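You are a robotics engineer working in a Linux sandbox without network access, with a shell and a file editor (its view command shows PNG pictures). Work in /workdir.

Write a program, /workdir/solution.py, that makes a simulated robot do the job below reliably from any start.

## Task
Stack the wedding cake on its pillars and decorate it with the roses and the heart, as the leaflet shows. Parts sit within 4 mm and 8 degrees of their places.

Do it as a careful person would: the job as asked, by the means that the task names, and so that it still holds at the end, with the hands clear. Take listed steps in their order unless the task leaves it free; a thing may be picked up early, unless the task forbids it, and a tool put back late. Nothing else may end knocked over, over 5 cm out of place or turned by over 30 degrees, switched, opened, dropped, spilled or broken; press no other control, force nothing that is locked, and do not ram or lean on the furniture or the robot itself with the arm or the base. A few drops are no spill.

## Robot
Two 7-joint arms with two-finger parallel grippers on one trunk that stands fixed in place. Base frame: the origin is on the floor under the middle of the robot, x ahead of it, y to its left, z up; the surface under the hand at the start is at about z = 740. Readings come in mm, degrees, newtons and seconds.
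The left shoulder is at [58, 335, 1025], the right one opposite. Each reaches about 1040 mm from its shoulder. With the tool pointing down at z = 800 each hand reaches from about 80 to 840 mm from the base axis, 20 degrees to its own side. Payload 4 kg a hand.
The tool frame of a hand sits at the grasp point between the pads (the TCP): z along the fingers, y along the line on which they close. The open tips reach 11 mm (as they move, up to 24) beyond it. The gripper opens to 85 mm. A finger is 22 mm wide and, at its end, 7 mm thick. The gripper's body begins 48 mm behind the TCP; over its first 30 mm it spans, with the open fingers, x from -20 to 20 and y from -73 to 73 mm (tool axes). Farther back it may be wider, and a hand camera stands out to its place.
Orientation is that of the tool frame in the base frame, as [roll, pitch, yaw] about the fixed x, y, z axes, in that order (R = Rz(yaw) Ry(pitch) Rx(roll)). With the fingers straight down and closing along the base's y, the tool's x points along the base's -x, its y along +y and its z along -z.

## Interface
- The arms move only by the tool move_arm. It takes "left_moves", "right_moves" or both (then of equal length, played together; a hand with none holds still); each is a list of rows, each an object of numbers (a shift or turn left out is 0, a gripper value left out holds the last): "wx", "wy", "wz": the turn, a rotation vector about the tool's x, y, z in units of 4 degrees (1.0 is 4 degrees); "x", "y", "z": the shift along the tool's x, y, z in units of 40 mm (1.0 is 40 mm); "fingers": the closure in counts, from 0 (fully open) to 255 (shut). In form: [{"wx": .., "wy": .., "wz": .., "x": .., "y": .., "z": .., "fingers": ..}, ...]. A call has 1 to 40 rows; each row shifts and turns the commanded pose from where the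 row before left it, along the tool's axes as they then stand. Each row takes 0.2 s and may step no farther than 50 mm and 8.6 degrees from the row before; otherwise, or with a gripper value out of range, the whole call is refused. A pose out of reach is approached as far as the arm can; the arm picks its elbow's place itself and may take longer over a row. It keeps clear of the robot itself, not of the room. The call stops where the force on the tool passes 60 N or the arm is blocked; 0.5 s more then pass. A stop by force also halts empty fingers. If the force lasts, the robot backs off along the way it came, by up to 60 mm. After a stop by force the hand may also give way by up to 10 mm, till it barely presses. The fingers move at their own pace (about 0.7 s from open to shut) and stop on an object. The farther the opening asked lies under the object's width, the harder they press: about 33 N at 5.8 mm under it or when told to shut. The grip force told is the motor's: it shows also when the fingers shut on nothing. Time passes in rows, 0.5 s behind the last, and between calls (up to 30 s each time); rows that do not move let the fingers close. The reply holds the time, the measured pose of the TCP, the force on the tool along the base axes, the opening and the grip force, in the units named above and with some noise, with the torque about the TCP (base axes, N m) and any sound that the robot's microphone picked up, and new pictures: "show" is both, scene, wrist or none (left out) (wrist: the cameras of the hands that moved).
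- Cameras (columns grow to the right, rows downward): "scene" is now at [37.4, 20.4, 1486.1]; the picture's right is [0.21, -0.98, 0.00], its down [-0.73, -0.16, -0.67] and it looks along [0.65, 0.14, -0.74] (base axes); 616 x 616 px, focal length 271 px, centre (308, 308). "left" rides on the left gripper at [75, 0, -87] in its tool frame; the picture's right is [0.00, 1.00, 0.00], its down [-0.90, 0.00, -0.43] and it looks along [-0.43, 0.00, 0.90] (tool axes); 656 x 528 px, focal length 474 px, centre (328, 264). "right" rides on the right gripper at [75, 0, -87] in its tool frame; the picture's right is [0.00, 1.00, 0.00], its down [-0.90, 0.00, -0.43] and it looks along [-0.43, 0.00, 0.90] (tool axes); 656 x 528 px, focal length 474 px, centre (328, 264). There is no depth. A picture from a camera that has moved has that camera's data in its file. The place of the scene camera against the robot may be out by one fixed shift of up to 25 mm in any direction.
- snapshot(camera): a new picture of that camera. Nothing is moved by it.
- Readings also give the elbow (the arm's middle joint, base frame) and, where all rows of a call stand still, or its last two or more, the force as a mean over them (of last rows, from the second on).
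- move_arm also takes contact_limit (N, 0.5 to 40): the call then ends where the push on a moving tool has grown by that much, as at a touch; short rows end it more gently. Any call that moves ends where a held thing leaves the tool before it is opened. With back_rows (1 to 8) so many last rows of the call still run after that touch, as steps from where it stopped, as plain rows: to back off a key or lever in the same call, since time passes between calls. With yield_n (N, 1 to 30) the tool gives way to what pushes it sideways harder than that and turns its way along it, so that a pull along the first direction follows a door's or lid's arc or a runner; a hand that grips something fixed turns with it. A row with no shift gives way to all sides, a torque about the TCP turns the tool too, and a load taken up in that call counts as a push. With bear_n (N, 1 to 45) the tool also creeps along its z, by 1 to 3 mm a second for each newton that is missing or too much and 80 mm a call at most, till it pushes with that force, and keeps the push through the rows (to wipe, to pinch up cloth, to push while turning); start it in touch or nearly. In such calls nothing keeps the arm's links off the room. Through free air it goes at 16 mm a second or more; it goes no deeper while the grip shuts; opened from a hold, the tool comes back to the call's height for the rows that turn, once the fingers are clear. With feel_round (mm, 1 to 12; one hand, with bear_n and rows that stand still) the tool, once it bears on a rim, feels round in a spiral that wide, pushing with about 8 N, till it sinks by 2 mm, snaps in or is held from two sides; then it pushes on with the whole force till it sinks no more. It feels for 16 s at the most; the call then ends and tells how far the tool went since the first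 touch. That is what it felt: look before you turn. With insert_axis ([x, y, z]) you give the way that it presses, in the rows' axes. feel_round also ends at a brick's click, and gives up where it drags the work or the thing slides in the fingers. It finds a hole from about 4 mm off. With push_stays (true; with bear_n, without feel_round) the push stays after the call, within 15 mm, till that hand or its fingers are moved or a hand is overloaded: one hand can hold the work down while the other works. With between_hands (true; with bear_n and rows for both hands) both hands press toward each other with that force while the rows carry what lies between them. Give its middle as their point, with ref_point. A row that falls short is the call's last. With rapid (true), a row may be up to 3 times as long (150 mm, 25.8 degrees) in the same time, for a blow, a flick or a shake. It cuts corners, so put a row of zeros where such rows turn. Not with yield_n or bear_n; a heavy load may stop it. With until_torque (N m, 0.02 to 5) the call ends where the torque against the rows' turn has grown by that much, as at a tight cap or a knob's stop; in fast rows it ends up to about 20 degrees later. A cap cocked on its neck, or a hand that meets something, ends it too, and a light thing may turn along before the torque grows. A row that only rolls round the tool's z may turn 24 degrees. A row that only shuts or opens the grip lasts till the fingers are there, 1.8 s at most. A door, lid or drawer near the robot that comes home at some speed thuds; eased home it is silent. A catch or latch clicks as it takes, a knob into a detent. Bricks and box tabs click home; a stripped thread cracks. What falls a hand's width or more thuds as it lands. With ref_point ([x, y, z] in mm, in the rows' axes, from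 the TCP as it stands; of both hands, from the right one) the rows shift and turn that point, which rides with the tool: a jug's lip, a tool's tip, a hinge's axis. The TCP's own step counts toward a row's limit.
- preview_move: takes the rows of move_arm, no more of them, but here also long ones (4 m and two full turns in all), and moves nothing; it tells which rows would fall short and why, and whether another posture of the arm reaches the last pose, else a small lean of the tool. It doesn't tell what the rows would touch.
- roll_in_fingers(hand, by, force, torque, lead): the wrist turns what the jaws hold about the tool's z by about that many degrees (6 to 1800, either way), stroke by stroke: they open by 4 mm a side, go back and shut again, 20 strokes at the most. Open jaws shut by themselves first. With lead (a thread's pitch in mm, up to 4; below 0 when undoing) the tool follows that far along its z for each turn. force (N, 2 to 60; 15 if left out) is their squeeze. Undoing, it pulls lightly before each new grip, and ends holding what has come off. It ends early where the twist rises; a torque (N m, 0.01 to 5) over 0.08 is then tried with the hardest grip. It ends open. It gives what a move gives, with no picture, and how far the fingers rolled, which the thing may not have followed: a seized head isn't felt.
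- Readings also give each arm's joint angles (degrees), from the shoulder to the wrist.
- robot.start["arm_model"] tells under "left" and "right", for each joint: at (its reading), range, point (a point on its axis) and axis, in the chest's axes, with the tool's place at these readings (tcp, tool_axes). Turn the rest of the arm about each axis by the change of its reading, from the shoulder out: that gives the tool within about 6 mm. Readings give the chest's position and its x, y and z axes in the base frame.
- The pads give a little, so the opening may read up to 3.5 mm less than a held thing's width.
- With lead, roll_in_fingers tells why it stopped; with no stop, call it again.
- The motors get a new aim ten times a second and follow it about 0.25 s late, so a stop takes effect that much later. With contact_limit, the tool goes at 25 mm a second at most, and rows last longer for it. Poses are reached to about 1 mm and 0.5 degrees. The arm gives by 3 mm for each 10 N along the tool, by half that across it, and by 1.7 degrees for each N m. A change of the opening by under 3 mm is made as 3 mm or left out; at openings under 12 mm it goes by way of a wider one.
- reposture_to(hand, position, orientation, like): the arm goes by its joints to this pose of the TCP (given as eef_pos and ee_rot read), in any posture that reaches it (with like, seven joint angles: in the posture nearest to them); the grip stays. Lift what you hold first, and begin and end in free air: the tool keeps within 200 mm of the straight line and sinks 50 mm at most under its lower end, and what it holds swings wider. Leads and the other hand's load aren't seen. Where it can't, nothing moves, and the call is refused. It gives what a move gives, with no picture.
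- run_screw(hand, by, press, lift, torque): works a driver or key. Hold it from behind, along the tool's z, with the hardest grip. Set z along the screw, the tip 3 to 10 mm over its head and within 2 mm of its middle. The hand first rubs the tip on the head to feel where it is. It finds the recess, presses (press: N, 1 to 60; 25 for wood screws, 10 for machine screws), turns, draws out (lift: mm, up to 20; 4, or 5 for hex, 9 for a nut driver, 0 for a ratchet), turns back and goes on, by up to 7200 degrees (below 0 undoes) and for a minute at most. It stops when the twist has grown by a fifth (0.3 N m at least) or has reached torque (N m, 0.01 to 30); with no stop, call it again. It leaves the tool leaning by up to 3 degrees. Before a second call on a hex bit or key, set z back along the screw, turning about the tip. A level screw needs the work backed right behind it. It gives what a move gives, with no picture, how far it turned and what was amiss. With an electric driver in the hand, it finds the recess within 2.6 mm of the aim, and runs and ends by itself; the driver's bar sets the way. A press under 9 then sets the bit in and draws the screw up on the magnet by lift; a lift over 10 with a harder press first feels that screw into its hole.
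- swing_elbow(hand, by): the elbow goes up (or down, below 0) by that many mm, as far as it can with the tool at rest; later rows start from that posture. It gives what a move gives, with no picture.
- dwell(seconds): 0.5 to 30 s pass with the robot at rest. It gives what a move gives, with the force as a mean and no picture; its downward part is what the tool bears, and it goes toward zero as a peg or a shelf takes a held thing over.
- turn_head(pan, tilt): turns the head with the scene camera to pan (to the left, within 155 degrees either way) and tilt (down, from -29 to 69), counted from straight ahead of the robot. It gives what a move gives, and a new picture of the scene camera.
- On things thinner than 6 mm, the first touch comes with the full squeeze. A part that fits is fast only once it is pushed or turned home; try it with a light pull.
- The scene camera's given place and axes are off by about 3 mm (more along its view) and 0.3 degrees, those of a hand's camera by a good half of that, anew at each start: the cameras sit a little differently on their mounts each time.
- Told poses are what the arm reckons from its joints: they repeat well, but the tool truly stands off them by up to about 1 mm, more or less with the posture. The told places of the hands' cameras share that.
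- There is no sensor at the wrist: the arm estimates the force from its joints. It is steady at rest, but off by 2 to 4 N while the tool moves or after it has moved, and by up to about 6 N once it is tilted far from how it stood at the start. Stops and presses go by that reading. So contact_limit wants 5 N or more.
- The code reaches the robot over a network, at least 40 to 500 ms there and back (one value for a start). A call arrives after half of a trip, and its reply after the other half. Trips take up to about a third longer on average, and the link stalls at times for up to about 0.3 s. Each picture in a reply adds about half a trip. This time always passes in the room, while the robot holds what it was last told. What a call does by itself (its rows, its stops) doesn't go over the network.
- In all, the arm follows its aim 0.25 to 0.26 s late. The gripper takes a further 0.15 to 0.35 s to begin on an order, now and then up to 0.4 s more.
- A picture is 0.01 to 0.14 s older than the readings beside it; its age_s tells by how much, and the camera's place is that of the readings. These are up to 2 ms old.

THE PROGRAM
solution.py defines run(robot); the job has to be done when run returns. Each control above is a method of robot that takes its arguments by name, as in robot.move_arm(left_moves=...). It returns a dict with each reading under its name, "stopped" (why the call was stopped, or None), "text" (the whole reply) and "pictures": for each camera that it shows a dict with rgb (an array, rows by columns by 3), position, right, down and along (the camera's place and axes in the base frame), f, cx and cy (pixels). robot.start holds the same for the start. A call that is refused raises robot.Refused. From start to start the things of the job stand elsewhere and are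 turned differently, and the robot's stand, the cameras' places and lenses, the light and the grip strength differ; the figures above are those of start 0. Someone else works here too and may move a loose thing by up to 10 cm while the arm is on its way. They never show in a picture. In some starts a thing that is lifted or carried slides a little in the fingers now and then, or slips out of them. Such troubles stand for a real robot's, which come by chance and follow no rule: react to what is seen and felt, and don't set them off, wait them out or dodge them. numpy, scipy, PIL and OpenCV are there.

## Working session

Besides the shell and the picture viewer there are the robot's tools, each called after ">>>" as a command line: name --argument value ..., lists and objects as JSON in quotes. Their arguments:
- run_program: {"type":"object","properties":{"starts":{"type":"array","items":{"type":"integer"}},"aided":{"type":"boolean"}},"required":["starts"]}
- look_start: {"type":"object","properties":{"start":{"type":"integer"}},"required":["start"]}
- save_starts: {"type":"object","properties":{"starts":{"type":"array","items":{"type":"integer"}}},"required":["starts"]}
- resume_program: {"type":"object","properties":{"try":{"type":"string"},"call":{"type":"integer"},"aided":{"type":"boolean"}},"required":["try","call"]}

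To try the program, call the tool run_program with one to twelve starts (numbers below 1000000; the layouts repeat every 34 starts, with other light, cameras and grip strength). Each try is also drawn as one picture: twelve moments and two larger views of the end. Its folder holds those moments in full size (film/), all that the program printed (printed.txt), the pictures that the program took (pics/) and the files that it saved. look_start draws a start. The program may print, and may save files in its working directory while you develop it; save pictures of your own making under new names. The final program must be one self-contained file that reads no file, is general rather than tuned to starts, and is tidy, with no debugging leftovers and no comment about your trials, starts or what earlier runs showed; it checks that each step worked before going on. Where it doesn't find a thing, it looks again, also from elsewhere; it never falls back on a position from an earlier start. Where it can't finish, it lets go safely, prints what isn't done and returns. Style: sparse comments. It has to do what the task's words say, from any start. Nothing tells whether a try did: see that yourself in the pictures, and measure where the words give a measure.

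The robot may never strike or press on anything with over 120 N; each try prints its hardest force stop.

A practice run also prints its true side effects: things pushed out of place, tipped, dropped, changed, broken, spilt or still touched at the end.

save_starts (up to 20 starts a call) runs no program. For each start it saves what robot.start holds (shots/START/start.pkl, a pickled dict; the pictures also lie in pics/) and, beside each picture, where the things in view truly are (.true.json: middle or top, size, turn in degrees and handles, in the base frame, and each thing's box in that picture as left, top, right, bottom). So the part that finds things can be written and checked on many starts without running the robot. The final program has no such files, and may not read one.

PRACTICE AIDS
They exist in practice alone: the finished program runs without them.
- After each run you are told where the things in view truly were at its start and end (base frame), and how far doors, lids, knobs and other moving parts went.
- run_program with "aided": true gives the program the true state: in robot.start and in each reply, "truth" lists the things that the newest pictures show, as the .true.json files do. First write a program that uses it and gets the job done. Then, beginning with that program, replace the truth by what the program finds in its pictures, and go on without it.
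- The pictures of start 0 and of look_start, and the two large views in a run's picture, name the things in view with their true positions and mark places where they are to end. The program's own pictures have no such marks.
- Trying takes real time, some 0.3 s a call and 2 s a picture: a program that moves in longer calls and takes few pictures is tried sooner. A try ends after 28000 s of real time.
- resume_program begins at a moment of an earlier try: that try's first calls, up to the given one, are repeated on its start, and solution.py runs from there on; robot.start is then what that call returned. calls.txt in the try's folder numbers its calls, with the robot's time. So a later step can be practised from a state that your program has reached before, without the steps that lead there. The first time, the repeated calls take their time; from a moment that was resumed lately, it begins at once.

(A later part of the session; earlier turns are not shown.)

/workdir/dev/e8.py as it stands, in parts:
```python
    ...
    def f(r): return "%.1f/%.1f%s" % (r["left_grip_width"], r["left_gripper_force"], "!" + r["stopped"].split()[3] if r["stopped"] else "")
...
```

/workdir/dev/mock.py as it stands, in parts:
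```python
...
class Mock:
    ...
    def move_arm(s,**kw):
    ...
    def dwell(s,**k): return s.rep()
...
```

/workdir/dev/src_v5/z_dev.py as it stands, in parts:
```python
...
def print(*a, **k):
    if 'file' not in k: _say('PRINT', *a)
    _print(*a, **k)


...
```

>>> resume_program --try "043_start30" --call 463

```text
start 30: the program ran to its end; ended at 924 s after 208 calls; force stops 0; side effects: none; picture: runs/061_start30/film.png
truly, at the start (base frame, mm): bottom cake tier middle [648.0, 205.0, 781.0], turned -90.0 degrees; middle cake tier middle [532.0, 445.0, 773.0], turned -98.0 degrees; small cake tier middle [694.0, 403.0, 769.0], turned -78.0 degrees; long pillar middle [624.0, 13.0, 802.0], turned -54.0 degrees; short pillar middle [582.0, -18.0, 796.0], turned -54.0 degrees; sugar rose middle [498.0, -79.0, 781.0], turned -54.0 degrees; long pillar middle [654.0, -28.0, 802.0], turned -54.0 degrees; short pillar middle [612.0, -58.0, 796.0], turned -54.0 degrees; sugar rose middle [527.0, -119.0, 781.0], turned -54.0 degrees; long pillar middle [683.0, -68.0, 802.0], turned -54.0 degrees; short pillar middle [641.0, -99.0, 796.0], turned -54.0 degrees; sugar rose middle [557.0, -160.0, 781.0], turned -54.0 degrees; long pillar middle [712.0, -109.0, 802.0], turned -54.0 degrees; short pillar middle [670.0, -139.0, 796.0], turned -54.0 degrees; sugar rose middle [586.0, -200.0, 781.0], turned -54.0 degrees; large sugar rose middle [555.0, -68.0, 783.0], turned -54.0 degrees
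truly, at the end (base frame, mm): bottom cake tier middle [648.0, 205.0, 781.0], turned -90.0 degrees; middle cake tier middle [648.0, 204.0, 920.0], turned -89.0 degrees; small cake tier middle [694.0, 403.0, 769.0], turned -78.0 degrees; short pillar middle [669.0, 183.0, 967.0], turned -34.0 degrees; short pillar middle [668.0, 226.0, 967.0], turned -33.0 degrees; sugar rose middle [648.0, 135.0, 821.0], turned -25.0 degrees; long pillar middle [611.0, 169.0, 842.0], turned -23.0 degrees; short pillar middle [627.0, 183.0, 967.0], turned -23.0 degrees; sugar rose middle [649.0, 275.0, 821.0], turned -13.0 degrees; long pillar middle [612.0, 241.0, 842.0], turned -20.0 degrees; short pillar middle [626.0, 225.0, 967.0], turned -83.0 degrees; sugar rose middle [579.0, 205.0, 821.0], turned -41.0 degrees; heart topper middle [613.0, -149.0, 796.0], turned -54.0 degrees; leaflet middle [926.0, 385.0, 873.0], turned -91.0 degrees; pointed tree half middle [675.0, 653.0, 790.0], turned -90.0 degrees; lollipop middle [725.0, 660.0, 787.0], turned -90.0 degrees
100:0.7 101:-0.3 102:0.0 103:-0.2 104:0.1 105:0.4 106:-0.5 107:-0.2 108:0.1 109:0.5 110:-0.2 111:0.1 112:0.5 113:-0.1 114:0.2 115:-0.4 116:-0.1 117:0.2 118:-0.7 119:-0.4 120:-0.1 121:0.3 122:-0.3
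100:-0.0 101:0.3 102:-0.3 103:0.1 104:0.4 105:-0.3 106:0.1 107:-0.9 108:-0.6 109:-0.2 110:0.1 111:-0.2 112:0.2 113:0.5 114:-0.5 115:-0.1 116:0.2 117:-0.1 118:0.3 119:0.6 120:-0.4 121:-0.0 122:0.3
100:-0.0 101:0.3 102:-0.3 103:0.1 104:0.4 105:-0.3 106:0.1 107:0.4 108:-0.6 109:-0.2 110:0.1 111:-0.2 112:0.2 113:0.5 114:-0.5 115:-0.1 116:0.2 117:-0.1 118:0.3 119:0.6 120:-0.4 121:-0.0 122:0.3
```

```bash
cd /workdir; cat > solution.py <<'E'
import numpy as np
from scipy.spatial.transform import Rotation
def nominal(c): return 85.3 * (1 - c / 255)
def run(robot):
    R = Rotation.from_euler("xyz", robot.start["left_ee_rot"], degrees=True).as_matrix()
    up = R.T @ [0, 0, 1]
    def mv(v): return dict(zip("xyz", map(float, np.array(v) / 40)))
    def ask(c): return robot.move_arm(left_moves=[{"fingers": int(c)}])
    for k in range(16):
        robot.move_arm(left_moves=[mv(up * 12)] * 5)
        res = {}
        for c in (111, 112, 113, 114):
            res[c] = ask(c)["left_grip_width"] - nominal(c); ask(0)
        c = (min if k < 10 else max)(res, key=res.get)
        robot.move_arm(left_moves=[mv(-up * 12)] * 5)
        rs = [ask(c)] + [robot.dwell(seconds=0.5) for _ in range(7)]
        w = np.array([r["left_grip_width"] for r in rs]) - nominal(c); f = np.array([r["left_gripper_force"] for r in rs])
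        s = "%.1f/%.1f" % (np.median(w), np.median(f))
        if np.ptp(w) > 0.1 or f.max() > 5:
            s += " [" + " ".join("%.1f/%.0f" % x for x in zip(w, f)) + "]"
        print(*("%.1f" % v for v in res.values()), "|", c, "%.1f" % res[c], "->", s)
        ask(0)
E
```

```text
(no output)
```

>>> resume_program --try "043_start30" --call 463

```text
start 30: the program ran to its end; ended at 1071 s after 304 calls; force stops 0; side effects: none; picture: runs/062_start30/film.png
truly, at the start (base frame, mm): bottom cake tier middle [648.0, 205.0, 781.0], turned -90.0 degrees; middle cake tier middle [532.0, 445.0, 773.0], turned -98.0 degrees; small cake tier middle [694.0, 403.0, 769.0], turned -78.0 degrees; long pillar middle [624.0, 13.0, 802.0], turned -54.0 degrees; short pillar middle [582.0, -18.0, 796.0], turned -54.0 degrees; sugar rose middle [498.0, -79.0, 781.0], turned -54.0 degrees; long pillar middle [654.0, -28.0, 802.0], turned -54.0 degrees; short pillar middle [612.0, -58.0, 796.0], turned -54.0 degrees; sugar rose middle [527.0, -119.0, 781.0], turned -54.0 degrees; long pillar middle [683.0, -68.0, 802.0], turned -54.0 degrees; short pillar middle [641.0, -99.0, 796.0], turned -54.0 degrees; sugar rose middle [557.0, -160.0, 781.0], turned -54.0 degrees; long pillar middle [712.0, -109.0, 802.0], turned -54.0 degrees; short pillar middle [670.0, -139.0, 796.0], turned -54.0 degrees; sugar rose middle [586.0, -200.0, 781.0], turned -54.0 degrees; large sugar rose middle [555.0, -68.0, 783.0], turned -54.0 degrees
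truly, at the end (base frame, mm): bottom cake tier middle [648.0, 205.0, 781.0], turned -90.0 degrees; middle cake tier middle [648.0, 204.0, 920.0], turned -89.0 degrees; small cake tier middle [696.0, 403.0, 769.0], turned -78.0 degrees; short pillar middle [669.0, 183.0, 967.0], turned -34.0 degrees; short pillar middle [668.0, 226.0, 967.0], turned -33.0 degrees; sugar rose middle [648.0, 135.0, 821.0], turned -25.0 degrees; long pillar middle [611.0, 169.0, 842.0], turned -23.0 degrees; short pillar middle [627.0, 183.0, 967.0], turned -23.0 degrees; sugar rose middle [649.0, 275.0, 821.0], turned -13.0 degrees; long pillar middle [612.0, 241.0, 842.0], turned -20.0 degrees; short pillar middle [626.0, 225.0, 967.0], turned -83.0 degrees; sugar rose middle [579.0, 205.0, 821.0], turned -41.0 degrees; heart topper middle [613.0, -149.0, 796.0], turned -54.0 degrees; leaflet middle [926.0, 385.0, 873.0], turned -91.0 degrees; pointed tree half middle [675.0, 653.0, 790.0], turned -90.0 degrees; lower tree half middle [630.0, 653.0, 781.0], turned -90.0 degrees
0.1 0.5 -0.1 0.2 | 113 -0.1 -> 0.8/2.8 [0.8/3 0.5/3 0.5/2 0.8/3 0.8/3 0.8/3 0.8/3 0.8/3]
-0.2 0.2 -0.1 0.2 | 111 -0.2 -> 0.4/2.1
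0.1 0.5 -0.1 0.2 | 113 -0.1 -> 0.5/2.5
-0.2 0.2 -0.8 -0.5 | 113 -0.8 -> 0.5/2.8
0.1 0.5 -0.1 0.2 | 113 -0.1 -> 0.5/2.5 [0.5/3 0.5/2 0.5/2 0.5/2 0.5/3 0.8/3 0.8/2 0.5/3]
-0.2 0.2 -0.1 0.2 | 111 -0.2 -> 0.4/2.3
0.1 0.5 -0.1 0.2 | 113 -0.1 -> 0.5/2.8
-0.2 0.2 -0.1 0.2 | 111 -0.2 -> 0.4/1.9
0.1 0.5 -0.1 0.2 | 113 -0.1 -> 0.8/2.8
-0.2 0.2 -0.1 0.2 | 111 -0.2 -> 0.4/2.3
0.1 0.5 -0.1 0.2 | 112 0.5 -> 0.2/3.0
0.1 0.5 -0.1 0.2 | 112 0.5 -> 0.5/2.4
-0.2 0.2 -0.1 0.2 | 114 0.2 -> 0.8/3.0
-0.2 0.2 0.5 -0.5 | 113 0.5 -> 0.2/3.0 [-0.1/3 0.2/3 0.2/3 0.2/3 0.2/3 0.2/3 0.2/3 0.2/3]
0.1 0.5 -0.1 0.2 | 112 0.5 -> 0.2/3.1 [-0.1/3 0.2/3 0.2/3 0.2/2 0.2/3 0.2/3 0.2/4 0.2/3]
0.1 0.5 -0.1 0.2 | 112 0.5 -> 0.2/2.9
```

```bash
cd /workdir; grep -h "hand short pillar" runs/041_start*/dev.txt runs/039_start*/dev.txt >/dev/null; for r in runs/039_start* runs/041_start*; do echo -n "${r##*start}:$(grep 'hand long pillar' $r/dev.txt | awk '{s+=$NF;n++} END{if(n)printf "%.0f",s/n}')/$(grep 'hand small cake' $r/dev.txt | tail -3 | head -1 | awk '{print $(NF-1)"/"$NF}') "; done; echo
cat > solution.py <<'E'
import numpy as np
from scipy.spatial.transform import Rotation
def nominal(c): return 85.3 * (1 - c / 255)
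def run(robot):
    R = Rotation.from_euler("xyz", robot.start["left_ee_rot"], degrees=True).as_matrix()
    up = R.T @ [0, 0, 1]
    def mv(v): return dict(zip("xyz", map(float, np.array(v) / 40)))
    def ask(c): return robot.move_arm(left_moves=[{"fingers": int(c)}])
    def goto(p, step):
        n = 0
        while True:
            d = R.T @ (p - np.array(st[0]["left_eef_pos"])); k = max(1, int(np.ceil(np.linalg.norm(d) / step)))
            st[0] = robot.move_arm(left_moves=[mv(d / k)] * k + [{}] * 3)
            if not st[0]["stopped"] or n > 12: return n
            n += 1
    p0 = np.array(robot.start["left_eef_pos"])
    for c in (106, 106, 106, 104, 104, 104, 102, 102, 102, 100, 100, 100, 98, 98):
        st = [ask(c)]; st = [robot.dwell(seconds=1)]
        a = "%d %.1f/%.1f" % (c, st[0]["left_grip_width"] - nominal(c), st[0]["left_gripper_force"])
        n = [goto(p0 + [0, 0, 24], 4), goto(p0 + [0, 0, 124], 20), goto(p0 + [-100, 0, 124], 20), goto(p0 + [0, 0, 124], 20), goto(p0 + [0, 0, 24], 20)]
        r = robot.snapshot(camera="left")
        t = [t for t in r.get("truth", []) if t["name"] == "small cake tier"]
        print(a, n, "%.1f/%.1f" % (st[0]["left_grip_width"] - nominal(c), st[0]["left_gripper_force"]), *((t[0]["foot_top_z"][0] - 764, t[0]["tilt"]) if t else ()))
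        if not t or t[0]["foot_top_z"][0] < 750: break
        goto(p0 + [0, 0, 0.5], 3); ask(0); st = [robot.dwell(seconds=0.5)]; goto(p0, 3)
E
```

```text
12:24/48.1/2.2 18:19/48.1/1.8 53:19/47.6/2.3 70:19/48.4/1.5 71:16/48.0/2.0 72:23/48.1/0.7 73:20/48.0/2.0 74:26/47.6/2.1 75:16/46.2/3.1 76:31/45.2/3.7 77:18/46.8/3.0 78:22/46.4/3.5 79:18/46.4/2.7 80:25/46.5/3.0 81:34/45.6/3.4 82:23/45.9/3.7 
```

>>> resume_program --try "043_start30" --call 463 --aided true

```text
start 30: the program ran to its end; ended at 852 s after 107 calls; force stops 0; side effects: wed upper is still touched; picture: runs/063_start30/film.png
truly, at the start (base frame, mm): bottom cake tier middle [648.0, 205.0, 781.0], turned -90.0 degrees; middle cake tier middle [532.0, 445.0, 773.0], turned -98.0 degrees; small cake tier middle [694.0, 403.0, 769.0], turned -78.0 degrees; long pillar middle [624.0, 13.0, 802.0], turned -54.0 degrees; short pillar middle [582.0, -18.0, 796.0], turned -54.0 degrees; sugar rose middle [498.0, -79.0, 781.0], turned -54.0 degrees; long pillar middle [654.0, -28.0, 802.0], turned -54.0 degrees; short pillar middle [612.0, -58.0, 796.0], turned -54.0 degrees; sugar rose middle [527.0, -119.0, 781.0], turned -54.0 degrees; long pillar middle [683.0, -68.0, 802.0], turned -54.0 degrees; short pillar middle [641.0, -99.0, 796.0], turned -54.0 degrees; sugar rose middle [557.0, -160.0, 781.0], turned -54.0 degrees; long pillar middle [712.0, -109.0, 802.0], turned -54.0 degrees; short pillar middle [670.0, -139.0, 796.0], turned -54.0 degrees; sugar rose middle [586.0, -200.0, 781.0], turned -54.0 degrees; large sugar rose middle [555.0, -68.0, 783.0], turned -54.0 degrees
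truly, at the end (base frame, mm): bottom cake tier middle [648.0, 205.0, 781.0], turned -90.0 degrees; middle cake tier middle [648.0, 204.0, 920.0], turned -89.0 degrees; small cake tier middle [695.0, 403.0, 774.0], turned -85.0 degrees; short pillar middle [669.0, 183.0, 967.0], turned -34.0 degrees; short pillar middle [668.0, 226.0, 967.0], turned -33.0 degrees; sugar rose middle [648.0, 135.0, 821.0], turned -25.0 degrees; long pillar middle [611.0, 169.0, 842.0], turned -23.0 degrees; short pillar middle [627.0, 183.0, 967.0], turned -23.0 degrees; sugar rose middle [649.0, 275.0, 821.0], turned -13.0 degrees; long pillar middle [612.0, 241.0, 842.0], turned -20.0 degrees; short pillar middle [626.0, 225.0, 967.0], turned -83.0 degrees; sugar rose middle [579.0, 205.0, 821.0], turned -41.0 degrees; heart topper middle [613.0, -149.0, 796.0], turned -54.0 degrees; leaflet middle [926.0, 385.0, 873.0], turned -91.0 degrees; pointed tree half middle [675.0, 653.0, 790.0], turned -90.0 degrees; lollipop middle [725.0, 660.0, 787.0], turned -90.0 degrees
106 0.1/1.8 [0, 0, 0, 0, 0] -0.2/0.9 -1.0 0
106 0.1/1.1 [0, 0, 0, 0, 0] -0.2/1.0 0.0 0
106 0.1/1.8 [0, 0, 0, 0, 0] -0.2/1.6 0.0 0
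104 0.4/1.2 [0, 0, 0, 0, 0] 0.4/0.6 -1.0 0
104 0.4/1.5 [0, 0, 0, 0, 0] 0.4/0.2 -1.0 0
104 0.4/1.6 [0, 0, 0, 0, 0] 0.4/0.7 0.0 0
102 0.0/0.8 [1, 0, 0, 0, 0] 0.0/0.8 -9.0 0
102 0.3/0.7 [1, 0, 0, 0, 0] 0.3/0.7 -14.0 0
102 0.0/1.2 [1, 0, 0, 0, 0] 0.0/0.6 -19.0 0
```

```bash
cd /workdir; python3 - <<'E'
import pickle,glob,numpy as np
for r in sorted(glob.glob('runs/039_start*')+glob.glob('runs/041_start*')):
    L=pickle.load(open(r+'/log.pkl','rb'))
    W=[(e['tag'],e['name'],e['reply']['left_grip_width'],e['reply']['left_gripper_force'],e['reply'].get('stopped')) for e in L if 'left_grip_width' in e['reply']]
    res=[]
    for o in (32,28,40,48,56):
        c=round((85.3-o)/85.3*255); nom=85.3*(1-c/255)
        v=[w-nom for t,n,w,f,s in W if abs(w-nom)<1.5 and f<1 and 'small' not in t]
        res+=list(np.unique(np.round(v,1)))
    lp=np.median([(w,f) for t,n,w,f,s in W if 'bottom tier' in t and 12.5<w<16 and f>5],axis=0)
    sm=[(w,f,s) for t,n,w,f,s in W if 'bring_small' in t and w<60]
    print(r[5:],'free %.2f (%.1f..%.1f)'%(np.mean(res),min(res),max(res)),'pillar',lp.round(1),'small',' '.join('%.1f/%.1f%s'%(w,f,'!' if s else '') for w,f,s in sm[:12]))
E
```

```text
039_start12 free 0.06 (-0.7..0.7) pillar [14.8 23.9] small 27.8/0.1 27.8/0.1 48.5/4.3 48.5/2.9 48.1/2.2 48.1/1.9 48.1/2.3 48.1/2.3 48.1/2.3
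039_start18 free -0.10 (-0.6..0.6) pillar [14.8 18.9] small 27.5/0.1 27.5/0.0 48.4/3.2 48.4/2.2 48.1/1.8 48.1/1.6 48.1/2.5 48.1/2.0 48.1/2.5
039_start53 free 0.09 (-0.5..0.7) pillar [14.8 18.6] small 27.7/0.1 27.7/0.0 48.0/2.8 47.6/2.9 47.6/2.3 47.6/2.4 47.6/2.1 47.6/2.2 47.6/1.9
039_start70 free -0.07 (-0.5..0.7) pillar [14.6 18.4] small 27.6/0.1 27.6/0.0 48.8/3.6 48.4/2.1 48.4/1.5 48.4/1.8 48.4/2.1 48.4/1.9 48.4/2.4
039_start71 free 0.01 (-0.5..0.6) pillar [14.9 16.3] small 27.9/0.1 27.6/0.0 48.4/3.1 48.0/2.8 48.0/2.0 48.0/2.8! 48.0/1.7 48.0/2.3 48.0/2.0 48.0/2.1
039_start72 free 0.08 (-0.6..0.7) pillar [14.8 22.9] small 27.6/0.0 27.6/0.1 44.8/21.5 46.7/1.9 46.7/1.9 46.7/1.9 46.7/1.7 46.7/2.1 46.7/2.0 46.7/1.5 46.7/2.2 48.5/7.3!
039_start73 free -0.00 (-0.6..0.5) pillar [14.7 20.4] small 27.5/0.1 27.5/0.0 48.3/3.0 48.0/2.3 48.0/2.0 48.0/2.2 48.0/1.8 48.0/2.1 48.0/2.0
039_start74 free 0.04 (-0.5..0.6) pillar [14.8 26. ] small 27.6/0.1 27.6/0.0 48.0/4.6 47.6/3.1 47.6/2.1 47.6/2.5 47.6/2.1 47.6/2.1 47.6/3.3
041_start75 free -0.10 (-0.7..0.7) pillar [14.8 15.8] small 28.1/0.1 28.1/0.1 46.6/5.9 46.2/4.0 46.2/3.1 46.2/3.5 46.2/3.4 46.2/3.6 46.2/4.0
041_start76 free -0.08 (-0.6..0.6) pillar [14.8 30.9] small 27.6/0.0 27.6/0.1 45.6/4.7 45.6/4.8 45.2/3.7 45.2/3.7 45.2/3.7 45.2/3.8 45.2/3.9
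041_start77 free -0.02 (-0.6..0.7) pillar [14.8 18.6] small 27.6/0.0 27.6/0.1 47.3/4.9 46.8/3.4 46.8/3.0 46.8/3.1 46.8/2.9 46.8/3.2 46.8/2.8
041_start78 free -0.05 (-0.6..0.6) pillar [14.8 22.4] small 27.5/0.1 27.5/0.1 53.9/0.1 46.4/3.5 51.6/13.9! 46.4/3.5 46.1/3.4 46.4/4.2 46.4/4.5 46.4/4.3 46.4/3.4 46.4/3.5
041_start79 free -0.02 (-0.6..0.7) pillar [14.8 17.3] small 27.5/0.0 27.5/0.0 47.3/5.0 46.8/3.5 46.4/2.7 46.4/2.8 46.4/3.1 46.4/2.7 46.4/3.0
041_start80 free 0.03 (-0.6..0.5) pillar [14.7 25. ] small 27.6/0.1 27.6/0.1 46.5/4.0 46.5/4.1 46.5/3.0 46.5/2.9 46.5/4.1 46.5/3.1 46.5/3.5
041_start81 free 0.01 (-0.4..0.5) pillar [14.8 33.7] small 27.7/0.0 27.7/0.2 27.7/0.0 45.6/4.5 45.6/3.9 45.6/3.4 45.6/4.0 45.6/3.9 45.6/4.8 45.6/5.4
041_start82 free 0.02 (-0.7..0.7) pillar [14.8 22.9] small 27.8/0.1 27.8/0.0 46.2/4.5 46.2/3.4 45.9/3.7 45.9/3.1 45.9/4.0 45.9/3.0 45.9/3.7
```

```bash
cd /workdir; for r in runs/039_start* runs/041_start*; do echo "${r##*start} refit $(grep -c REFIT $r/dev.txt) stops $(grep -c 'left the tool' $r/dev.txt) trip $(awk '$4=="snapshot" && p!="" && q=="snapshot"{d=$2-p; if(m==""||d<m)m=d} {p=$2;q=$4} END{print m}' $r/calls.txt) $(grep REFIT $r/dev.txt | cut -d' ' -f2-12 | tr '\n' ';' | cut -c1-150)"; done; grep -A45 "== bring_small" runs/041_start78/dev.txt | cut -c1-170 | head -40
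```

```text
12 refit 0 stops 0 trip 0.1 
18 refit 1 stops 0 trip 0.1 t590] REFIT short pillar [ 0.4  0.  -2.2] pitch;
53 refit 0 stops 0 trip 0.6 
70 refit 1 stops 0 trip 0.2 t542] REFIT short pillar [ 0.8 -0.  -2. ] pitch;
71 refit 0 stops 1 trip 0.4 
72 refit 0 stops 2 trip 0.2 
73 refit 0 stops 0 trip 0.7 
74 refit 1 stops 0 trip 0.2 t99] REFIT large rose [0.  0.  4.4] pitch [-0.;
75 refit 0 stops 0 trip 0.2 
76 refit 0 stops 0 trip 0.3 
77 refit 0 stops 0 trip 0.3 
78 refit 5 stops 1 trip 0.4 t235] REFIT long pillar [ 1.7  0.  -1.6] pitch;t272] REFIT long pillar [ 2.1 -0.  -1.2] pitch [;t314] REFIT long pillar [ 2. -0. -1.] pitch [-0. -0.;t
79 refit 0 stops 0 trip 0.3 
80 refit 0 stops 0 trip 0.4 
81 refit 0 stops 0 trip 0.3 
82 refit 0 stops 0 trip 0.1 
[c447 t675] == bring_small 
[c450 t678]  upd middle tier gg [639.4 183.6 887.1] 4.7 err [-1.6  0.6  0.1] yaw -0.3 
[c453 t681]  upd small tier gd [716.8 443.2 740. ] 1.5 err [-2.2  0.2 -0. ] yaw -0.5 
[c456 t684]  upd small tier gd [716.4 443.2 739.9] 1.7 err [-2.6  0.2 -0.1] yaw -0.3 
[c458 t688]  upd small tier gd [716.3 443.1 739.9] 1.9 err [-2.7  0.1 -0.1] yaw -0.1 
[c464 t697]    hand small cake tier [-31.2  -0.7  16.7] tilt 0 yaw -88.0 at [719.0, 443.0, 769.0] w 85.3 0.1
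[c469 t708] STOP stopped in row 8 (left hand): the held thing left the tool; the commanded pose is now the measured one F [-2.0, 2.4, 0.6] w 51.6
[c471 t710]    hand small cake tier [ 1.  -0.4 37.6] tilt 0 yaw -96.0 at [720.0, 445.0, 769.0] w 46.4 3.5
[c471 t710]    ribbon -29.2
[c471 t710] HOLE SHOWS False
[c477 t722] PRINT Trying again: the small tier was not carried to its place.
[c481 t728] == bring_small 
[c484 t732]  upd middle tier gg [639.4 184.1 887. ] 5.0 err [-1.6  1.1  0. ] yaw 0.0 
[c487 t735]  upd small tier gd [716.3 443.9 740. ] -7.3 err [-2.7 -0.1 -0. ] yaw -0.3 
[c490 t738]  upd small tier gd [716.1 443.6 740. ] -7.0 err [-2.9 -0.4 -0. ] yaw 0.0 
[c492 t741]  upd small tier gd [716.  443.8 739.9] -6.8 err [-3.  -0.2 -0.1] yaw 0.2 
[c498 t750]    hand small cake tier [-32.1  -0.6  16.2] tilt 0 yaw -97.0 at [719.0, 444.0, 769.0] w 85.3 0.0
[c504 t762]    hand small cake tier [-2.4 -0.5 12. ] tilt 0 yaw -97.0 at [719.0, 445.0, 793.0] w 46.4 3.5
[c504 t762]    ribbon 2.8
[c507 t771]    hand small cake tier [-1.6 -1.2 11.7] tilt 0 yaw -85.0 at [603.0, 165.0, 1060.0] w 46.4 3.2
[c510 t774]    hand small cake tier [-1.2 -1.  11.8] tilt 0 yaw -85.0 at [642.0, 185.0, 1058.0] w 46.4 2.6
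[c510 t774]    ribbon 2.8
[c514 t783] == seated small tier 
[c520 t789]  upd small tier ggdgd [641.1 184.1 996.5] 4.7 err [-0.9  1.1 -1.5] yaw -0.3 tilt 0.3
[c520 t789] == take heart
[c523 t793]  upd rack dddddddddddd [611.3 -98.6 738.4] 20.6  
[c526 t796]  upd rack ddddddd [611.7 -98.9 738.8] 20.6  
[c533 t809]  upd rack dddddddddd [611.6 -98.9 738.7] 20.5  
[c534 t809] == insert small tier 0,0
[c537 t815]  upd small tier gd [638.9 184.2 997.7] 4.6 err [-3.1  1.2 -0.3] yaw -0.4 
[c540 t820]  upd small tier d [639.2 183.9 998.1] 4.6 err [-2.8  0.9  0.1] yaw -0.4 
[c551 t842] PRINT insert small tier 0,0
[c551 t842] cpu 43.62251759
```

```bash
cd /workdir; sed -n 464,469p runs/041_start78/calls.txt; sed -n 460,465p runs/039_start72/calls.txt; cat > dev/e9.py <<'E'
import numpy as np
PLAN = [(106, 14), (107, 14), (108, 14), (110, 14)]
def nominal(c): return 85.3 * (1 - c / 255)
def run(robot):
    t = robot.start["t"]
    for c, n in PLAN:
        out = []
        for k in range(n):
            rs = [robot.move_arm(left_moves=[{"fingers": c}])]
            dt = rs[0]["t"] - t
            rs += [robot.dwell(seconds=0.5) for _ in range(7)]
            w = np.array([r["left_grip_width"] for r in rs]) - nominal(c); f = np.array([r["left_gripper_force"] for r in rs])
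            s = "%.1f/%.1f" % (np.median(w), np.median(f))
            if np.ptp(w) > 1.0 or f.max() > 5:
                s += "[%.1fs " % dt + " ".join("%.1f/%.0f" % x for x in zip(w, f)) + "]"
            out.append(s + "!" * any(r["stopped"] for r in rs))
            t = robot.move_arm(left_moves=[{"fingers": 0}])["t"]
        print(c, "%.1fs" % dt, *out)
E
cp dev/e9.py solution.py
```

```text
464 697.1 s snapshot
465 700.1 s move_arm
466 702.1 s move_arm
467 704.6 s move_arm
468 706.4 s dwell
469 708.3 s move_arm
460 619.1 s snapshot
461 622.0 s move_arm
462 623.8 s move_arm
463 625.4 s move_arm
464 627.1 s dwell
465 629.5 s move_arm
```

>>> resume_program --try "043_start30" --call 463

```text
start 30: the program ran to its end; ended at 1273 s after 504 calls; force stops 0; side effects: none; picture: runs/064_start30/film.png
truly, at the start (base frame, mm): bottom cake tier middle [648.0, 205.0, 781.0], turned -90.0 degrees; middle cake tier middle [532.0, 445.0, 773.0], turned -98.0 degrees; small cake tier middle [694.0, 403.0, 769.0], turned -78.0 degrees; long pillar middle [624.0, 13.0, 802.0], turned -54.0 degrees; short pillar middle [582.0, -18.0, 796.0], turned -54.0 degrees; sugar rose middle [498.0, -79.0, 781.0], turned -54.0 degrees; long pillar middle [654.0, -28.0, 802.0], turned -54.0 degrees; short pillar middle [612.0, -58.0, 796.0], turned -54.0 degrees; sugar rose middle [527.0, -119.0, 781.0], turned -54.0 degrees; long pillar middle [683.0, -68.0, 802.0], turned -54.0 degrees; short pillar middle [641.0, -99.0, 796.0], turned -54.0 degrees; sugar rose middle [557.0, -160.0, 781.0], turned -54.0 degrees; long pillar middle [712.0, -109.0, 802.0], turned -54.0 degrees; short pillar middle [670.0, -139.0, 796.0], turned -54.0 degrees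; sugar rose middle [586.0, -200.0, 781.0], turned -54.0 degrees; large sugar rose middle [555.0, -68.0, 783.0], turned -54.0 degrees
truly, at the end (base frame, mm): bottom cake tier middle [648.0, 205.0, 781.0], turned -90.0 degrees; middle cake tier middle [648.0, 204.0, 920.0], turned -89.0 degrees; small cake tier middle [700.0, 402.0, 769.0], turned -79.0 degrees; short pillar middle [669.0, 183.0, 967.0], turned -34.0 degrees; short pillar middle [668.0, 226.0, 967.0], turned -33.0 degrees; sugar rose middle [648.0, 135.0, 821.0], turned -25.0 degrees; long pillar middle [611.0, 169.0, 842.0], turned -23.0 degrees; short pillar middle [627.0, 183.0, 967.0], turned -23.0 degrees; sugar rose middle [649.0, 275.0, 821.0], turned -13.0 degrees; long pillar middle [612.0, 241.0, 842.0], turned -20.0 degrees; short pillar middle [626.0, 225.0, 967.0], turned -83.0 degrees; sugar rose middle [579.0, 205.0, 821.0], turned -41.0 degrees; heart topper middle [613.0, -149.0, 796.0], turned -54.0 degrees; leaflet middle [926.0, 385.0, 873.0], turned -91.0 degrees; pointed tree half middle [675.0, 653.0, 790.0], turned -90.0 degrees; lower tree half middle [630.0, 653.0, 781.0], turned -90.0 degrees
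106 1.4s 0.1/1.8 0.1/1.6 0.1/1.6 0.1/1.7 0.1/1.6 0.1/2.0 0.1/1.9 0.1/1.7 0.1/1.8 0.1/1.8 0.1/1.8 0.1/1.7 0.1/1.9 0.8/1.8
107 1.5s 0.4/1.9 0.4/1.6 0.4/1.8 0.4/1.8 0.4/1.8 0.4/1.5 0.4/2.0 0.4/1.6 0.4/1.5 0.4/1.6 0.4/1.6 0.4/1.9 0.4/1.9 0.4/1.8
108 2.4s 0.1/1.1[2.2s -6.3/12 0.1/1 0.1/1 0.1/1 0.1/1 0.1/1 0.1/1 0.1/1]! 0.4/0.7 0.1/1.4! 0.4/1.1[1.4s 0.7/2 1.7/2 0.4/1 0.4/1 0.4/1 0.4/1 0.4/1 0.4/1] 0.1/1.5[2.4s 8.1/2 0.1/2 0.1/1 0.1/1 0.1/1 0.1/2 0.1/2 0.1/2] 0.4/1.0 0.4/0.9[2.7s -5.0/13 0.4/2 0.4/1 0.4/1 0.4/1 0.4/1 0.4/1 0.4/1] 0.4/1.4! 0.1/1.3! 0.1/1.6 0.4/1.4 0.1/1.2 0.4/1.6 0.7/0.8[2.4s -5.0/15 0.7/1 0.7/0 0.7/1 0.7/0 0.7/1 0.7/1 0.7/0]!
110 1.5s 0.1/1.6 0.1/1.7 0.1/1.6 0.1/1.8 0.1/1.6! 0.1/1.2 0.1/1.6 0.1/1.8 0.1/1.8 0.1/1.6 0.1/1.6 0.1/1.6 0.1/1.6 0.1/1.6
```

>>> resume_program --try "041_start78" --call 466

```text
start 78: the program ran to its end; ended at 1374 s after 504 calls; force stops 0; side effects: none; picture: runs/065_start78/film.png
truly, at the start (base frame, mm): bottom cake tier middle [643.0, 183.0, 781.0], turned -85.0 degrees; middle cake tier middle [576.0, 422.0, 773.0], turned -98.0 degrees; small cake tier middle [719.0, 443.0, 769.0], turned -88.0 degrees; long pillar middle [660.0, -2.0, 802.0], turned -70.0 degrees; short pillar middle [611.0, -20.0, 796.0], turned -70.0 degrees; sugar rose middle [513.0, -57.0, 781.0], turned -70.0 degrees; long pillar middle [677.0, -49.0, 802.0], turned -70.0 degrees; short pillar middle [628.0, -67.0, 796.0], turned -70.0 degrees; sugar rose middle [531.0, -104.0, 781.0], turned -70.0 degrees; long pillar middle [695.0, -96.0, 802.0], turned -70.0 degrees; short pillar middle [646.0, -114.0, 796.0], turned -70.0 degrees; sugar rose middle [548.0, -150.0, 781.0], turned -70.0 degrees; long pillar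 middle [712.0, -143.0, 802.0], turned -70.0 degrees; short pillar middle [663.0, -161.0, 796.0], turned -70.0 degrees; sugar rose middle [566.0, -197.0, 781.0], turned -70.0 degrees; large sugar rose middle [571.0, -62.0, 783.0], turned -70.0 degrees
truly, at the end (base frame, mm): bottom cake tier middle [643.0, 183.0, 781.0], turned -85.0 degrees; middle cake tier middle [641.0, 183.0, 920.0], turned -85.0 degrees; small cake tier middle [724.0, 444.0, 769.0], turned -82.0 degrees; long pillar middle [682.0, 150.0, 842.0], turned -90.0 degrees; short pillar middle [664.0, 163.0, 967.0], turned -51.0 degrees; sugar rose middle [713.0, 189.0, 821.0], turned -43.0 degrees; short pillar middle [660.0, 206.0, 967.0], turned -54.0 degrees; sugar rose middle [649.0, 113.0, 821.0], turned -49.0 degrees; long pillar middle [610.0, 143.0, 842.0], turned -95.0 degrees; short pillar middle [618.0, 203.0, 967.0], turned -110.0 degrees; sugar rose middle [637.0, 253.0, 821.0], turned -34.0 degrees; long pillar middle [603.0, 215.0, 842.0], turned -68.0 degrees; short pillar middle [621.0, 161.0, 967.0], turned -83.0 degrees; sugar rose middle [574.0, 176.0, 821.0], turned -53.0 degrees; large sugar rose middle [644.0, 182.0, 823.0], turned -78.0 degrees; heart topper middle [606.0, -156.0, 796.0], turned -70.0 degrees
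106 1.5s 0.1/1.8 0.7/1.3 -0.5/2.2 0.1/1.5 0.1/1.1 0.1/1.6! 0.7/1.4 -0.2/1.9 -0.5/1.9 -0.2/1.9 0.1/1.9 0.1/1.6 0.1/1.6 0.1/1.4
107 1.6s 0.4/1.5 0.4/1.8 0.4/1.6 0.4/1.7 0.4/1.8 0.4/1.6 0.4/1.6 0.4/1.8 0.4/1.7 0.4/1.5 0.4/1.8 0.4/1.8 0.4/1.5 0.4/1.8
108 2.5s 0.4/1.4[2.4s 2.4/0 -1.1/7 0.4/2 0.4/2 0.4/1 0.4/1 0.4/1 0.4/2]! 0.1/1.4! 0.1/1.8! 0.4/1.4! 0.4/1.5! 0.1/1.7[2.4s 2.7/0 0.1/2 0.1/2 0.1/2 0.1/2 0.1/2 0.1/1 0.1/1]! 0.4/1.6 0.4/1.2[2.4s 2.4/8 0.4/1 0.4/2 0.4/1 0.4/1 0.4/1 0.4/2 0.4/1]! 0.1/1.5! -0.8/2.1[2.4s 9.1/0 -0.8/2 -0.8/2 -0.8/2 -0.8/2 -0.8/2 -0.8/2 -0.8/2]! -0.8/2.1[2.1s 0.1/3 0.4/6 -0.8/1 -0.8/2 -0.8/2 -0.8/2 -0.8/2 -0.8/2] 0.1/1.2 0.1/1.5! 0.4/1.2!
110 2.2s 0.2/1.8 -0.1/2.2 0.2/1.8 0.2/1.8 -0.1/2.0 0.2/1.9 0.2/1.6 -0.1/2.1 0.2/1.9 -0.1/2.3 0.2/1.8 -0.1/1.9 0.2/1.6 0.2/2.5
```

>>> resume_program --try "039_start72" --call 462

```text
start 72: the program ran to its end; ended at 1225 s after 504 calls; force stops 0; side effects: none; picture: runs/066_start72/film.png
truly, at the start (base frame, mm): bottom cake tier middle [663.0, 198.0, 781.0], turned -85.0 degrees; middle cake tier middle [525.0, 434.0, 773.0], turned -92.0 degrees; small cake tier middle [705.0, 383.0, 769.0], turned -97.0 degrees; long pillar middle [636.0, -42.0, 802.0], turned -111.0 degrees; short pillar middle [587.0, -23.0, 796.0], turned -111.0 degrees; sugar rose middle [490.0, 14.0, 781.0], turned -111.0 degrees; long pillar middle [618.0, -88.0, 802.0], turned -111.0 degrees; short pillar middle [569.0, -70.0, 796.0], turned -111.0 degrees; sugar rose middle [472.0, -33.0, 781.0], turned -111.0 degrees; long pillar middle [600.0, -135.0, 802.0], turned -111.0 degrees; short pillar middle [551.0, -117.0, 796.0], turned -111.0 degrees; sugar rose middle [454.0, -79.0, 781.0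], turned -111.0 degrees; long pillar middle [582.0, -182.0, 802.0], turned -111.0 degrees; short pillar middle [533.0, -163.0, 796.0], turned -111.0 degrees; sugar rose middle [436.0, -126.0, 781.0], turned -111.0 degrees; large sugar rose middle [530.0, -28.0, 783.0], turned -111.0 degrees
truly, at the end (base frame, mm): bottom cake tier middle [663.0, 198.0, 781.0], turned -85.0 degrees; middle cake tier middle [663.0, 197.0, 920.0], turned -86.0 degrees; small cake tier middle [713.0, 382.0, 769.0], turned -102.0 degrees; short pillar middle [684.0, 178.0, 967.0], turned -89.0 degrees; sugar rose middle [592.0, 192.0, 821.0], turned -88.0 degrees; long pillar middle [630.0, 159.0, 842.0], turned -81.0 degrees; short pillar middle [682.0, 219.0, 967.0], turned -85.0 degrees; sugar rose middle [657.0, 268.0, 821.0], turned -125.0 degrees; long pillar middle [624.0, 230.0, 842.0], turned -93.0 degrees; short pillar middle [640.0, 216.0, 967.0], turned -114.0 degrees; sugar rose middle [669.0, 128.0, 821.0], turned -139.0 degrees; short pillar middle [642.0, 174.0, 967.0], turned -83.0 degrees; large sugar rose middle [663.0, 198.0, 823.0], turned -84.0 degrees; heart topper middle [494.0, -121.0, 796.0], turned -111.0 degrees; leaflet middle [914.0, 367.0, 873.0], turned -91.0 degrees; pointed tree half middle [675.0, 653.0, 790.0], turned -90.0 degrees
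106 1.4s -0.2/1.6 0.6/1.6[1.2s -0.6/12 0.6/2 0.6/1 0.6/1 0.6/2 0.6/2 0.6/2 0.6/1] 0.6/1.1! 0.2/1.6 0.2/0.9[2.1s 9.5/0 -3.4/16 0.2/1 0.2/1 0.2/1 0.2/1 0.2/1 0.2/1]! -0.6/1.8 0.6/0.9! 0.2/1.2 -1.3/1.9[1.2s -0.2/5 -1.3/2 -1.3/2 -1.3/2 -1.3/2 -1.3/2 -1.3/2 -1.3/2] 0.2/1.1 -0.6/1.5 -0.6/1.7 -1.3/2.1 0.2/1.2
107 1.4s 0.5/1.4 0.5/1.4 0.5/1.2 0.3/1.4 0.5/1.5 -0.7/1.4 0.1/1.2[1.3s -0.3/8 0.1/2 0.1/0 0.1/1 0.1/1 0.1/1 0.1/1 0.1/1] 0.5/1.6 0.1/1.5 0.1/1.4 0.5/1.5 0.1/1.2 0.1/1.4 0.3/1.5
108 1.2s 0.4/0.8! 0.0/1.3[1.4s -0.4/7 0.4/2 0.0/1 0.0/1 0.0/1 0.0/2 0.0/1 0.0/1] 0.4/1.4 0.0/1.4! 0.0/0.9[1.4s -0.4/9 0.0/1 0.0/1 0.0/0 0.0/1 0.0/1 0.0/1 0.0/1] -0.7/1.7 0.4/0.9! 0.0/1.1 0.4/0.7[1.6s -4.7/14 0.8/1 0.4/1 0.4/0 0.4/1 0.4/1 0.4/0 0.4/1] 0.4/0.9[1.3s -0.4/13 0.8/1 0.4/1 0.4/1 0.4/1 0.4/0 0.4/1 0.4/1] 0.4/0.9! -0.4/1.6 0.8/0.9! 0.0/1.0
110 1.4s 0.3/1.4 0.3/1.1 0.3/1.3 0.3/1.1 0.3/1.3 0.3/1.3 0.3/1.4 0.3/1.6 0.3/1.6 0.3/1.6 0.3/1.2 0.3/1.1 0.3/1.0 0.3/1.4
```

```bash
cd /workdir; python3 - <<'E'
import numpy as np
def times(r): 
    L=[l.split() for l in open(f'runs/{r}/calls.txt')]; return np.array([float(l[1]) for l in L]),[l[3] for l in L]
t,n=times('061_start30'); print(len(t)); t=t[-208:]; d=np.diff(t)
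for rep in range(3): print(' '.join('%d:%.1f'%(100+k,d[rep*69+3*k]) for k in range(23)))
print('open',' '.join('%.1f'%d[3*k+2] for k in range(46)))
for r in('064_start30','065_start78','066_start72'):
    t,n=times(r); d=np.diff(t[-505:]) if len(t)>504 else np.diff(np.r_[t[0]-1.4,t])
    for b in range(4): print(r,(106,107,108,110)[b],' '.join('%.1f'%d[(b*14+k)*9] for k in range(14)))
E
```

```text
671
100:1.4 101:1.4 102:1.4 103:1.5 104:1.5 105:1.5 106:1.5 107:1.5 108:1.4 109:1.4 110:1.5 111:1.5 112:1.5 113:1.3 114:1.4 115:1.6 116:1.4 117:1.4 118:1.5 119:1.4 120:1.4 121:1.4 122:1.4
100:1.2 101:1.3 102:1.4 103:1.5 104:1.5 105:1.4 106:1.5 107:1.4 108:1.4 109:1.4 110:1.5 111:1.4 112:1.4 113:1.4 114:1.4 115:1.4 116:1.6 117:1.5 118:1.4 119:1.4 120:1.4 121:1.6 122:1.4
100:1.6 101:1.2 102:1.2 103:1.2 104:1.0 105:1.0 106:1.2 107:1.0 108:1.2 109:1.2 110:1.0 111:1.2 112:1.2 113:1.2 114:1.0 115:1.2 116:1.3 117:1.2 118:1.2 119:1.2 120:1.2 121:1.2 122:1.3
open 1.5 1.5 1.4 1.4 1.5 1.4 1.4 1.4 1.2 1.4 1.5 1.4 1.4 1.3 1.5 1.7 1.6 1.6 1.7 1.5 1.4 1.4 1.4 1.4 1.5 1.4 1.4 1.4 1.4 1.5 1.4 1.4 1.4 1.5 1.5 1.5 1.3 1.5 1.7 1.6 1.5 1.5 1.5 1.4 1.2 1.6
064_start30 106 1.5 1.4 1.5 1.4 1.5 1.5 1.4 1.3 1.5 1.5 1.6 1.2 1.4 1.4
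064_start30 107 1.4 1.5 1.4 1.5 1.3 1.5 1.4 1.4 1.4 1.4 1.4 1.4 1.5 1.5
064_start30 108 2.2 1.5 2.1 1.4 2.4 1.3 2.7 2.0 2.4 1.2 1.5 2.1 1.4 2.4
064_start30 110 2.0 1.5 1.4 1.4 2.1 2.2 1.5 1.5 1.6 1.4 1.4 1.5 1.5 1.5
065_start78 106 1.7 1.6 1.5 2.3 2.3 2.5 1.3 1.7 1.7 2.1 1.5 1.5 1.6 1.5
065_start78 107 1.5 1.6 1.3 1.5 1.6 1.5 1.5 1.5 1.5 1.5 1.6 1.5 1.6 1.6
065_start78 108 2.4 2.4 2.4 2.2 2.3 2.4 1.5 2.4 2.1 2.4 2.1 2.1 2.2 2.5
065_start78 110 1.5 2.0 1.6 1.7 2.1 1.5 1.7 2.1 1.5 2.0 1.5 2.1 1.5 2.2
066_start72 106 2.0 1.2 2.4 1.3 2.1 1.6 2.4 1.4 1.2 1.4 1.6 1.6 1.4 1.4
066_start72 107 1.4 1.4 1.4 1.4 1.3 1.9 1.3 1.6 1.4 1.4 1.4 1.2 1.6 1.4
066_start72 108 2.3 1.4 1.4 2.2 1.4 1.5 2.1 1.3 1.6 1.3 2.2 1.7 2.2 1.2
066_start72 110 1.4 1.4 1.4 1.4 1.4 1.5 1.4 1.2 1.4 1.4 1.4 1.3 1.4 1.4
```

```bash
cd /workdir; cat > solution.py <<'E'
import numpy as np
from collections import defaultdict
from scipy.spatial.transform import Rotation
def nominal(c): return 85.3 * (1 - c / 255)
def run(robot):
    R = Rotation.from_euler("xyz", robot.start["left_ee_rot"], degrees=True).as_matrix()
    up = R.T @ [0, 0, 1]
    def mv(v): return dict(zip("xyz", map(float, np.array(v) / 40)))
    def ask(c): return robot.move_arm(left_moves=[{"fingers": int(c)}])
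    rng = np.random.default_rng(0)
    robot.move_arm(left_moves=[mv(up * 12)] * 5)
    for contact in (0, 1):
        T = defaultdict(list)
        for k in range(63):
            ask(rng.choice([0, 40, 60]))
            a = ask(rng.integers(82, 88)); w1 = a["left_grip_width"]
            c = int(rng.integers(105, 110))
            b = ask(c); d = robot.dwell(seconds=0.5)
            T[round((w1 - nominal(c)) * 3) / 3].append("%.1f%s" % (d["left_grip_width"] - nominal(c), "*" * int(b["t"] - a["t"] > 1.6) + "#" * int(abs(b["left_grip_width"] - d["left_grip_width"]) > 0.7 or b["left_gripper_force"] > 5)))
        for key in sorted(T): print(contact, "%.1f:" % key, *T[key])
        ask(0)
        if not contact: robot.move_arm(left_moves=[mv(-up * 12)] * 5)
E
```

```text
(no output)
```

>>> resume_program --try "039_start72" --call 462

```text
start 72: the program ran to its end; ended at 1253 s after 508 calls; force stops 0; side effects: none; picture: runs/067_start72/film.png
truly, at the start (base frame, mm): bottom cake tier middle [663.0, 198.0, 781.0], turned -85.0 degrees; middle cake tier middle [525.0, 434.0, 773.0], turned -92.0 degrees; small cake tier middle [705.0, 383.0, 769.0], turned -97.0 degrees; long pillar middle [636.0, -42.0, 802.0], turned -111.0 degrees; short pillar middle [587.0, -23.0, 796.0], turned -111.0 degrees; sugar rose middle [490.0, 14.0, 781.0], turned -111.0 degrees; long pillar middle [618.0, -88.0, 802.0], turned -111.0 degrees; short pillar middle [569.0, -70.0, 796.0], turned -111.0 degrees; sugar rose middle [472.0, -33.0, 781.0], turned -111.0 degrees; long pillar middle [600.0, -135.0, 802.0], turned -111.0 degrees; short pillar middle [551.0, -117.0, 796.0], turned -111.0 degrees; sugar rose middle [454.0, -79.0, 781.0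], turned -111.0 degrees; long pillar middle [582.0, -182.0, 802.0], turned -111.0 degrees; short pillar middle [533.0, -163.0, 796.0], turned -111.0 degrees; sugar rose middle [436.0, -126.0, 781.0], turned -111.0 degrees; large sugar rose middle [530.0, -28.0, 783.0], turned -111.0 degrees
truly, at the end (base frame, mm): bottom cake tier middle [663.0, 198.0, 781.0], turned -85.0 degrees; middle cake tier middle [663.0, 197.0, 920.0], turned -86.0 degrees; small cake tier middle [715.0, 383.0, 769.0], turned -102.0 degrees; short pillar middle [684.0, 178.0, 967.0], turned -89.0 degrees; sugar rose middle [592.0, 192.0, 821.0], turned -88.0 degrees; long pillar middle [630.0, 159.0, 842.0], turned -81.0 degrees; short pillar middle [682.0, 219.0, 967.0], turned -85.0 degrees; sugar rose middle [657.0, 268.0, 821.0], turned -125.0 degrees; long pillar middle [624.0, 230.0, 842.0], turned -93.0 degrees; short pillar middle [640.0, 216.0, 967.0], turned -114.0 degrees; sugar rose middle [669.0, 128.0, 821.0], turned -139.0 degrees; short pillar middle [642.0, 174.0, 967.0], turned -83.0 degrees; large sugar rose middle [663.0, 198.0, 823.0], turned -84.0 degrees; heart topper middle [494.0, -121.0, 796.0], turned -111.0 degrees; leaflet middle [914.0, 367.0, 873.0], turned -91.0 degrees; pointed tree half middle [675.0, 653.0, 790.0], turned -90.0 degrees
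0 6.3: 0.2 0.2 0.2 0.2 0.2 0.2 0.2 0.2
0 6.7: -0.6 -0.6 0.6 -0.6
0 7.0: 0.2 -0.3 0.2 0.2 -0.3
0 7.3: 0.0 0.0 0.0 -0.6 -0.6 0.0 0.0 0.0 0.0 0.6 0.0 0.0
0 7.7: -0.3 -0.3 -0.3 0.4 -0.3 -0.3 0.4 -0.3 -0.3 -0.3
0 8.0: 0.2 0.2 0.0 0.0 0.0 0.0 0.0 0.0 0.2 0.0 0.0
0 8.3: 0.4 0.4 0.4 0.6 0.4 0.4 0.6 0.4 0.4
0 8.7: -0.3 -0.3*
0 9.0: 0.0
0 9.3: 0.4
1 5.7: 0.9# 0.2#
1 6.0: 0.2#
1 6.3: -0.2* -0.6 0.1 -1.0# 0.2#
1 6.7: -0.2 -0.2# -0.6 -0.6 0.2 0.0# -0.2
1 7.0: 0.6# -0.6# -0.3# -0.3 0.1 -0.6 0.4* -1.0#
1 7.3: -0.6 0.2* 0.1 -0.7 0.0*# -0.6 0.4* -0.6 0.4* -0.7 -0.3 0.4* 0.0# 0.5#
1 7.7: -2.1 0.4 0.2 -0.3# 0.1 0.1
1 8.0: 2.3# 0.4# -1.1 -0.2 -0.6 -0.6 0.5 0.5*
1 8.3: 0.5* 0.4 0.1 0.4* 0.4 0.0 0.8*
1 8.7: 0.4 0.5 -0.3#
1 9.0: 0.8#
1 9.3: 0.8#
```

```bash
cd /workdir; python3 - <<'E'
import pickle,glob,numpy as np
for r in sorted(glob.glob('runs/03[6-9]_start*')+glob.glob('runs/041_start*')):
    try: L=pickle.load(open(r+'/log.pkl','rb'))
    except Exception: continue
    W=[e for e in L if 'left_grip_width' in e['reply']]
    out=[]
    for a,b,c in zip(W,W[1:],W[2:]):
        if 'bring_small' in b['tag'] and a['reply']['left_grip_width']>80 and b['reply']['left_grip_width']<60:
            out.append('%.1fs %.1f/%.1f %.1f/%.1f'%(b['reply']['t']-a['reply']['t'],b['reply']['left_grip_width'],b['reply']['left_gripper_force'],c['reply']['left_grip_width'],c['reply']['left_gripper_force']))
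    G=[b['reply']['t']-a['reply']['t'] for a,b in zip(W,W[1:]) if 'take long' in b['tag'] and a['reply']['left_grip_width']>28 and b['reply']['left_grip_width']<16]
    if out: print(r[5:],'pillar grip %.1fs'%np.median(G) if G else '',*out)
E
```

```text
039_start12 pillar grip 1.8s 1.3s 48.5/4.3 48.5/2.9
039_start18 pillar grip 1.6s 1.3s 48.4/3.2 48.4/2.2
039_start53 pillar grip 1.8s 2.3s 48.0/2.8 47.6/2.9
039_start70 pillar grip 1.4s 1.4s 48.8/3.6 48.4/2.1
039_start71 pillar grip 2.0s 1.6s 48.4/3.1 48.0/2.8
039_start72 pillar grip 1.4s 1.6s 44.8/21.5 46.7/1.9 2.2s 48.5/7.3 47.7/1.3 1.4s 44.1/15.5 48.1/0.8
039_start73 pillar grip 2.4s 1.8s 48.3/3.0 48.0/2.3
039_start74 pillar grip 1.8s 1.4s 48.0/4.6 47.6/3.1
041_start75 pillar grip 1.9s 1.4s 46.6/5.9 46.2/4.0
041_start76 pillar grip 2.0s 2.2s 45.6/4.7 45.6/4.8
041_start77 pillar grip 1.5s 1.7s 47.3/4.9 46.8/3.4
041_start78 pillar grip 2.0s 2.5s 53.9/0.1 46.4/3.5 1.7s 46.4/4.3 46.4/3.4
041_start79 pillar grip 1.4s 1.4s 47.3/5.0 46.8/3.5
041_start80 pillar grip 1.6s 1.7s 46.5/4.0 46.5/4.1
041_start81 pillar grip 1.5s 2.6s 45.6/4.5 45.6/3.9
041_start82 pillar grip 1.8s 1.6s 46.2/4.5 46.2/3.4
```

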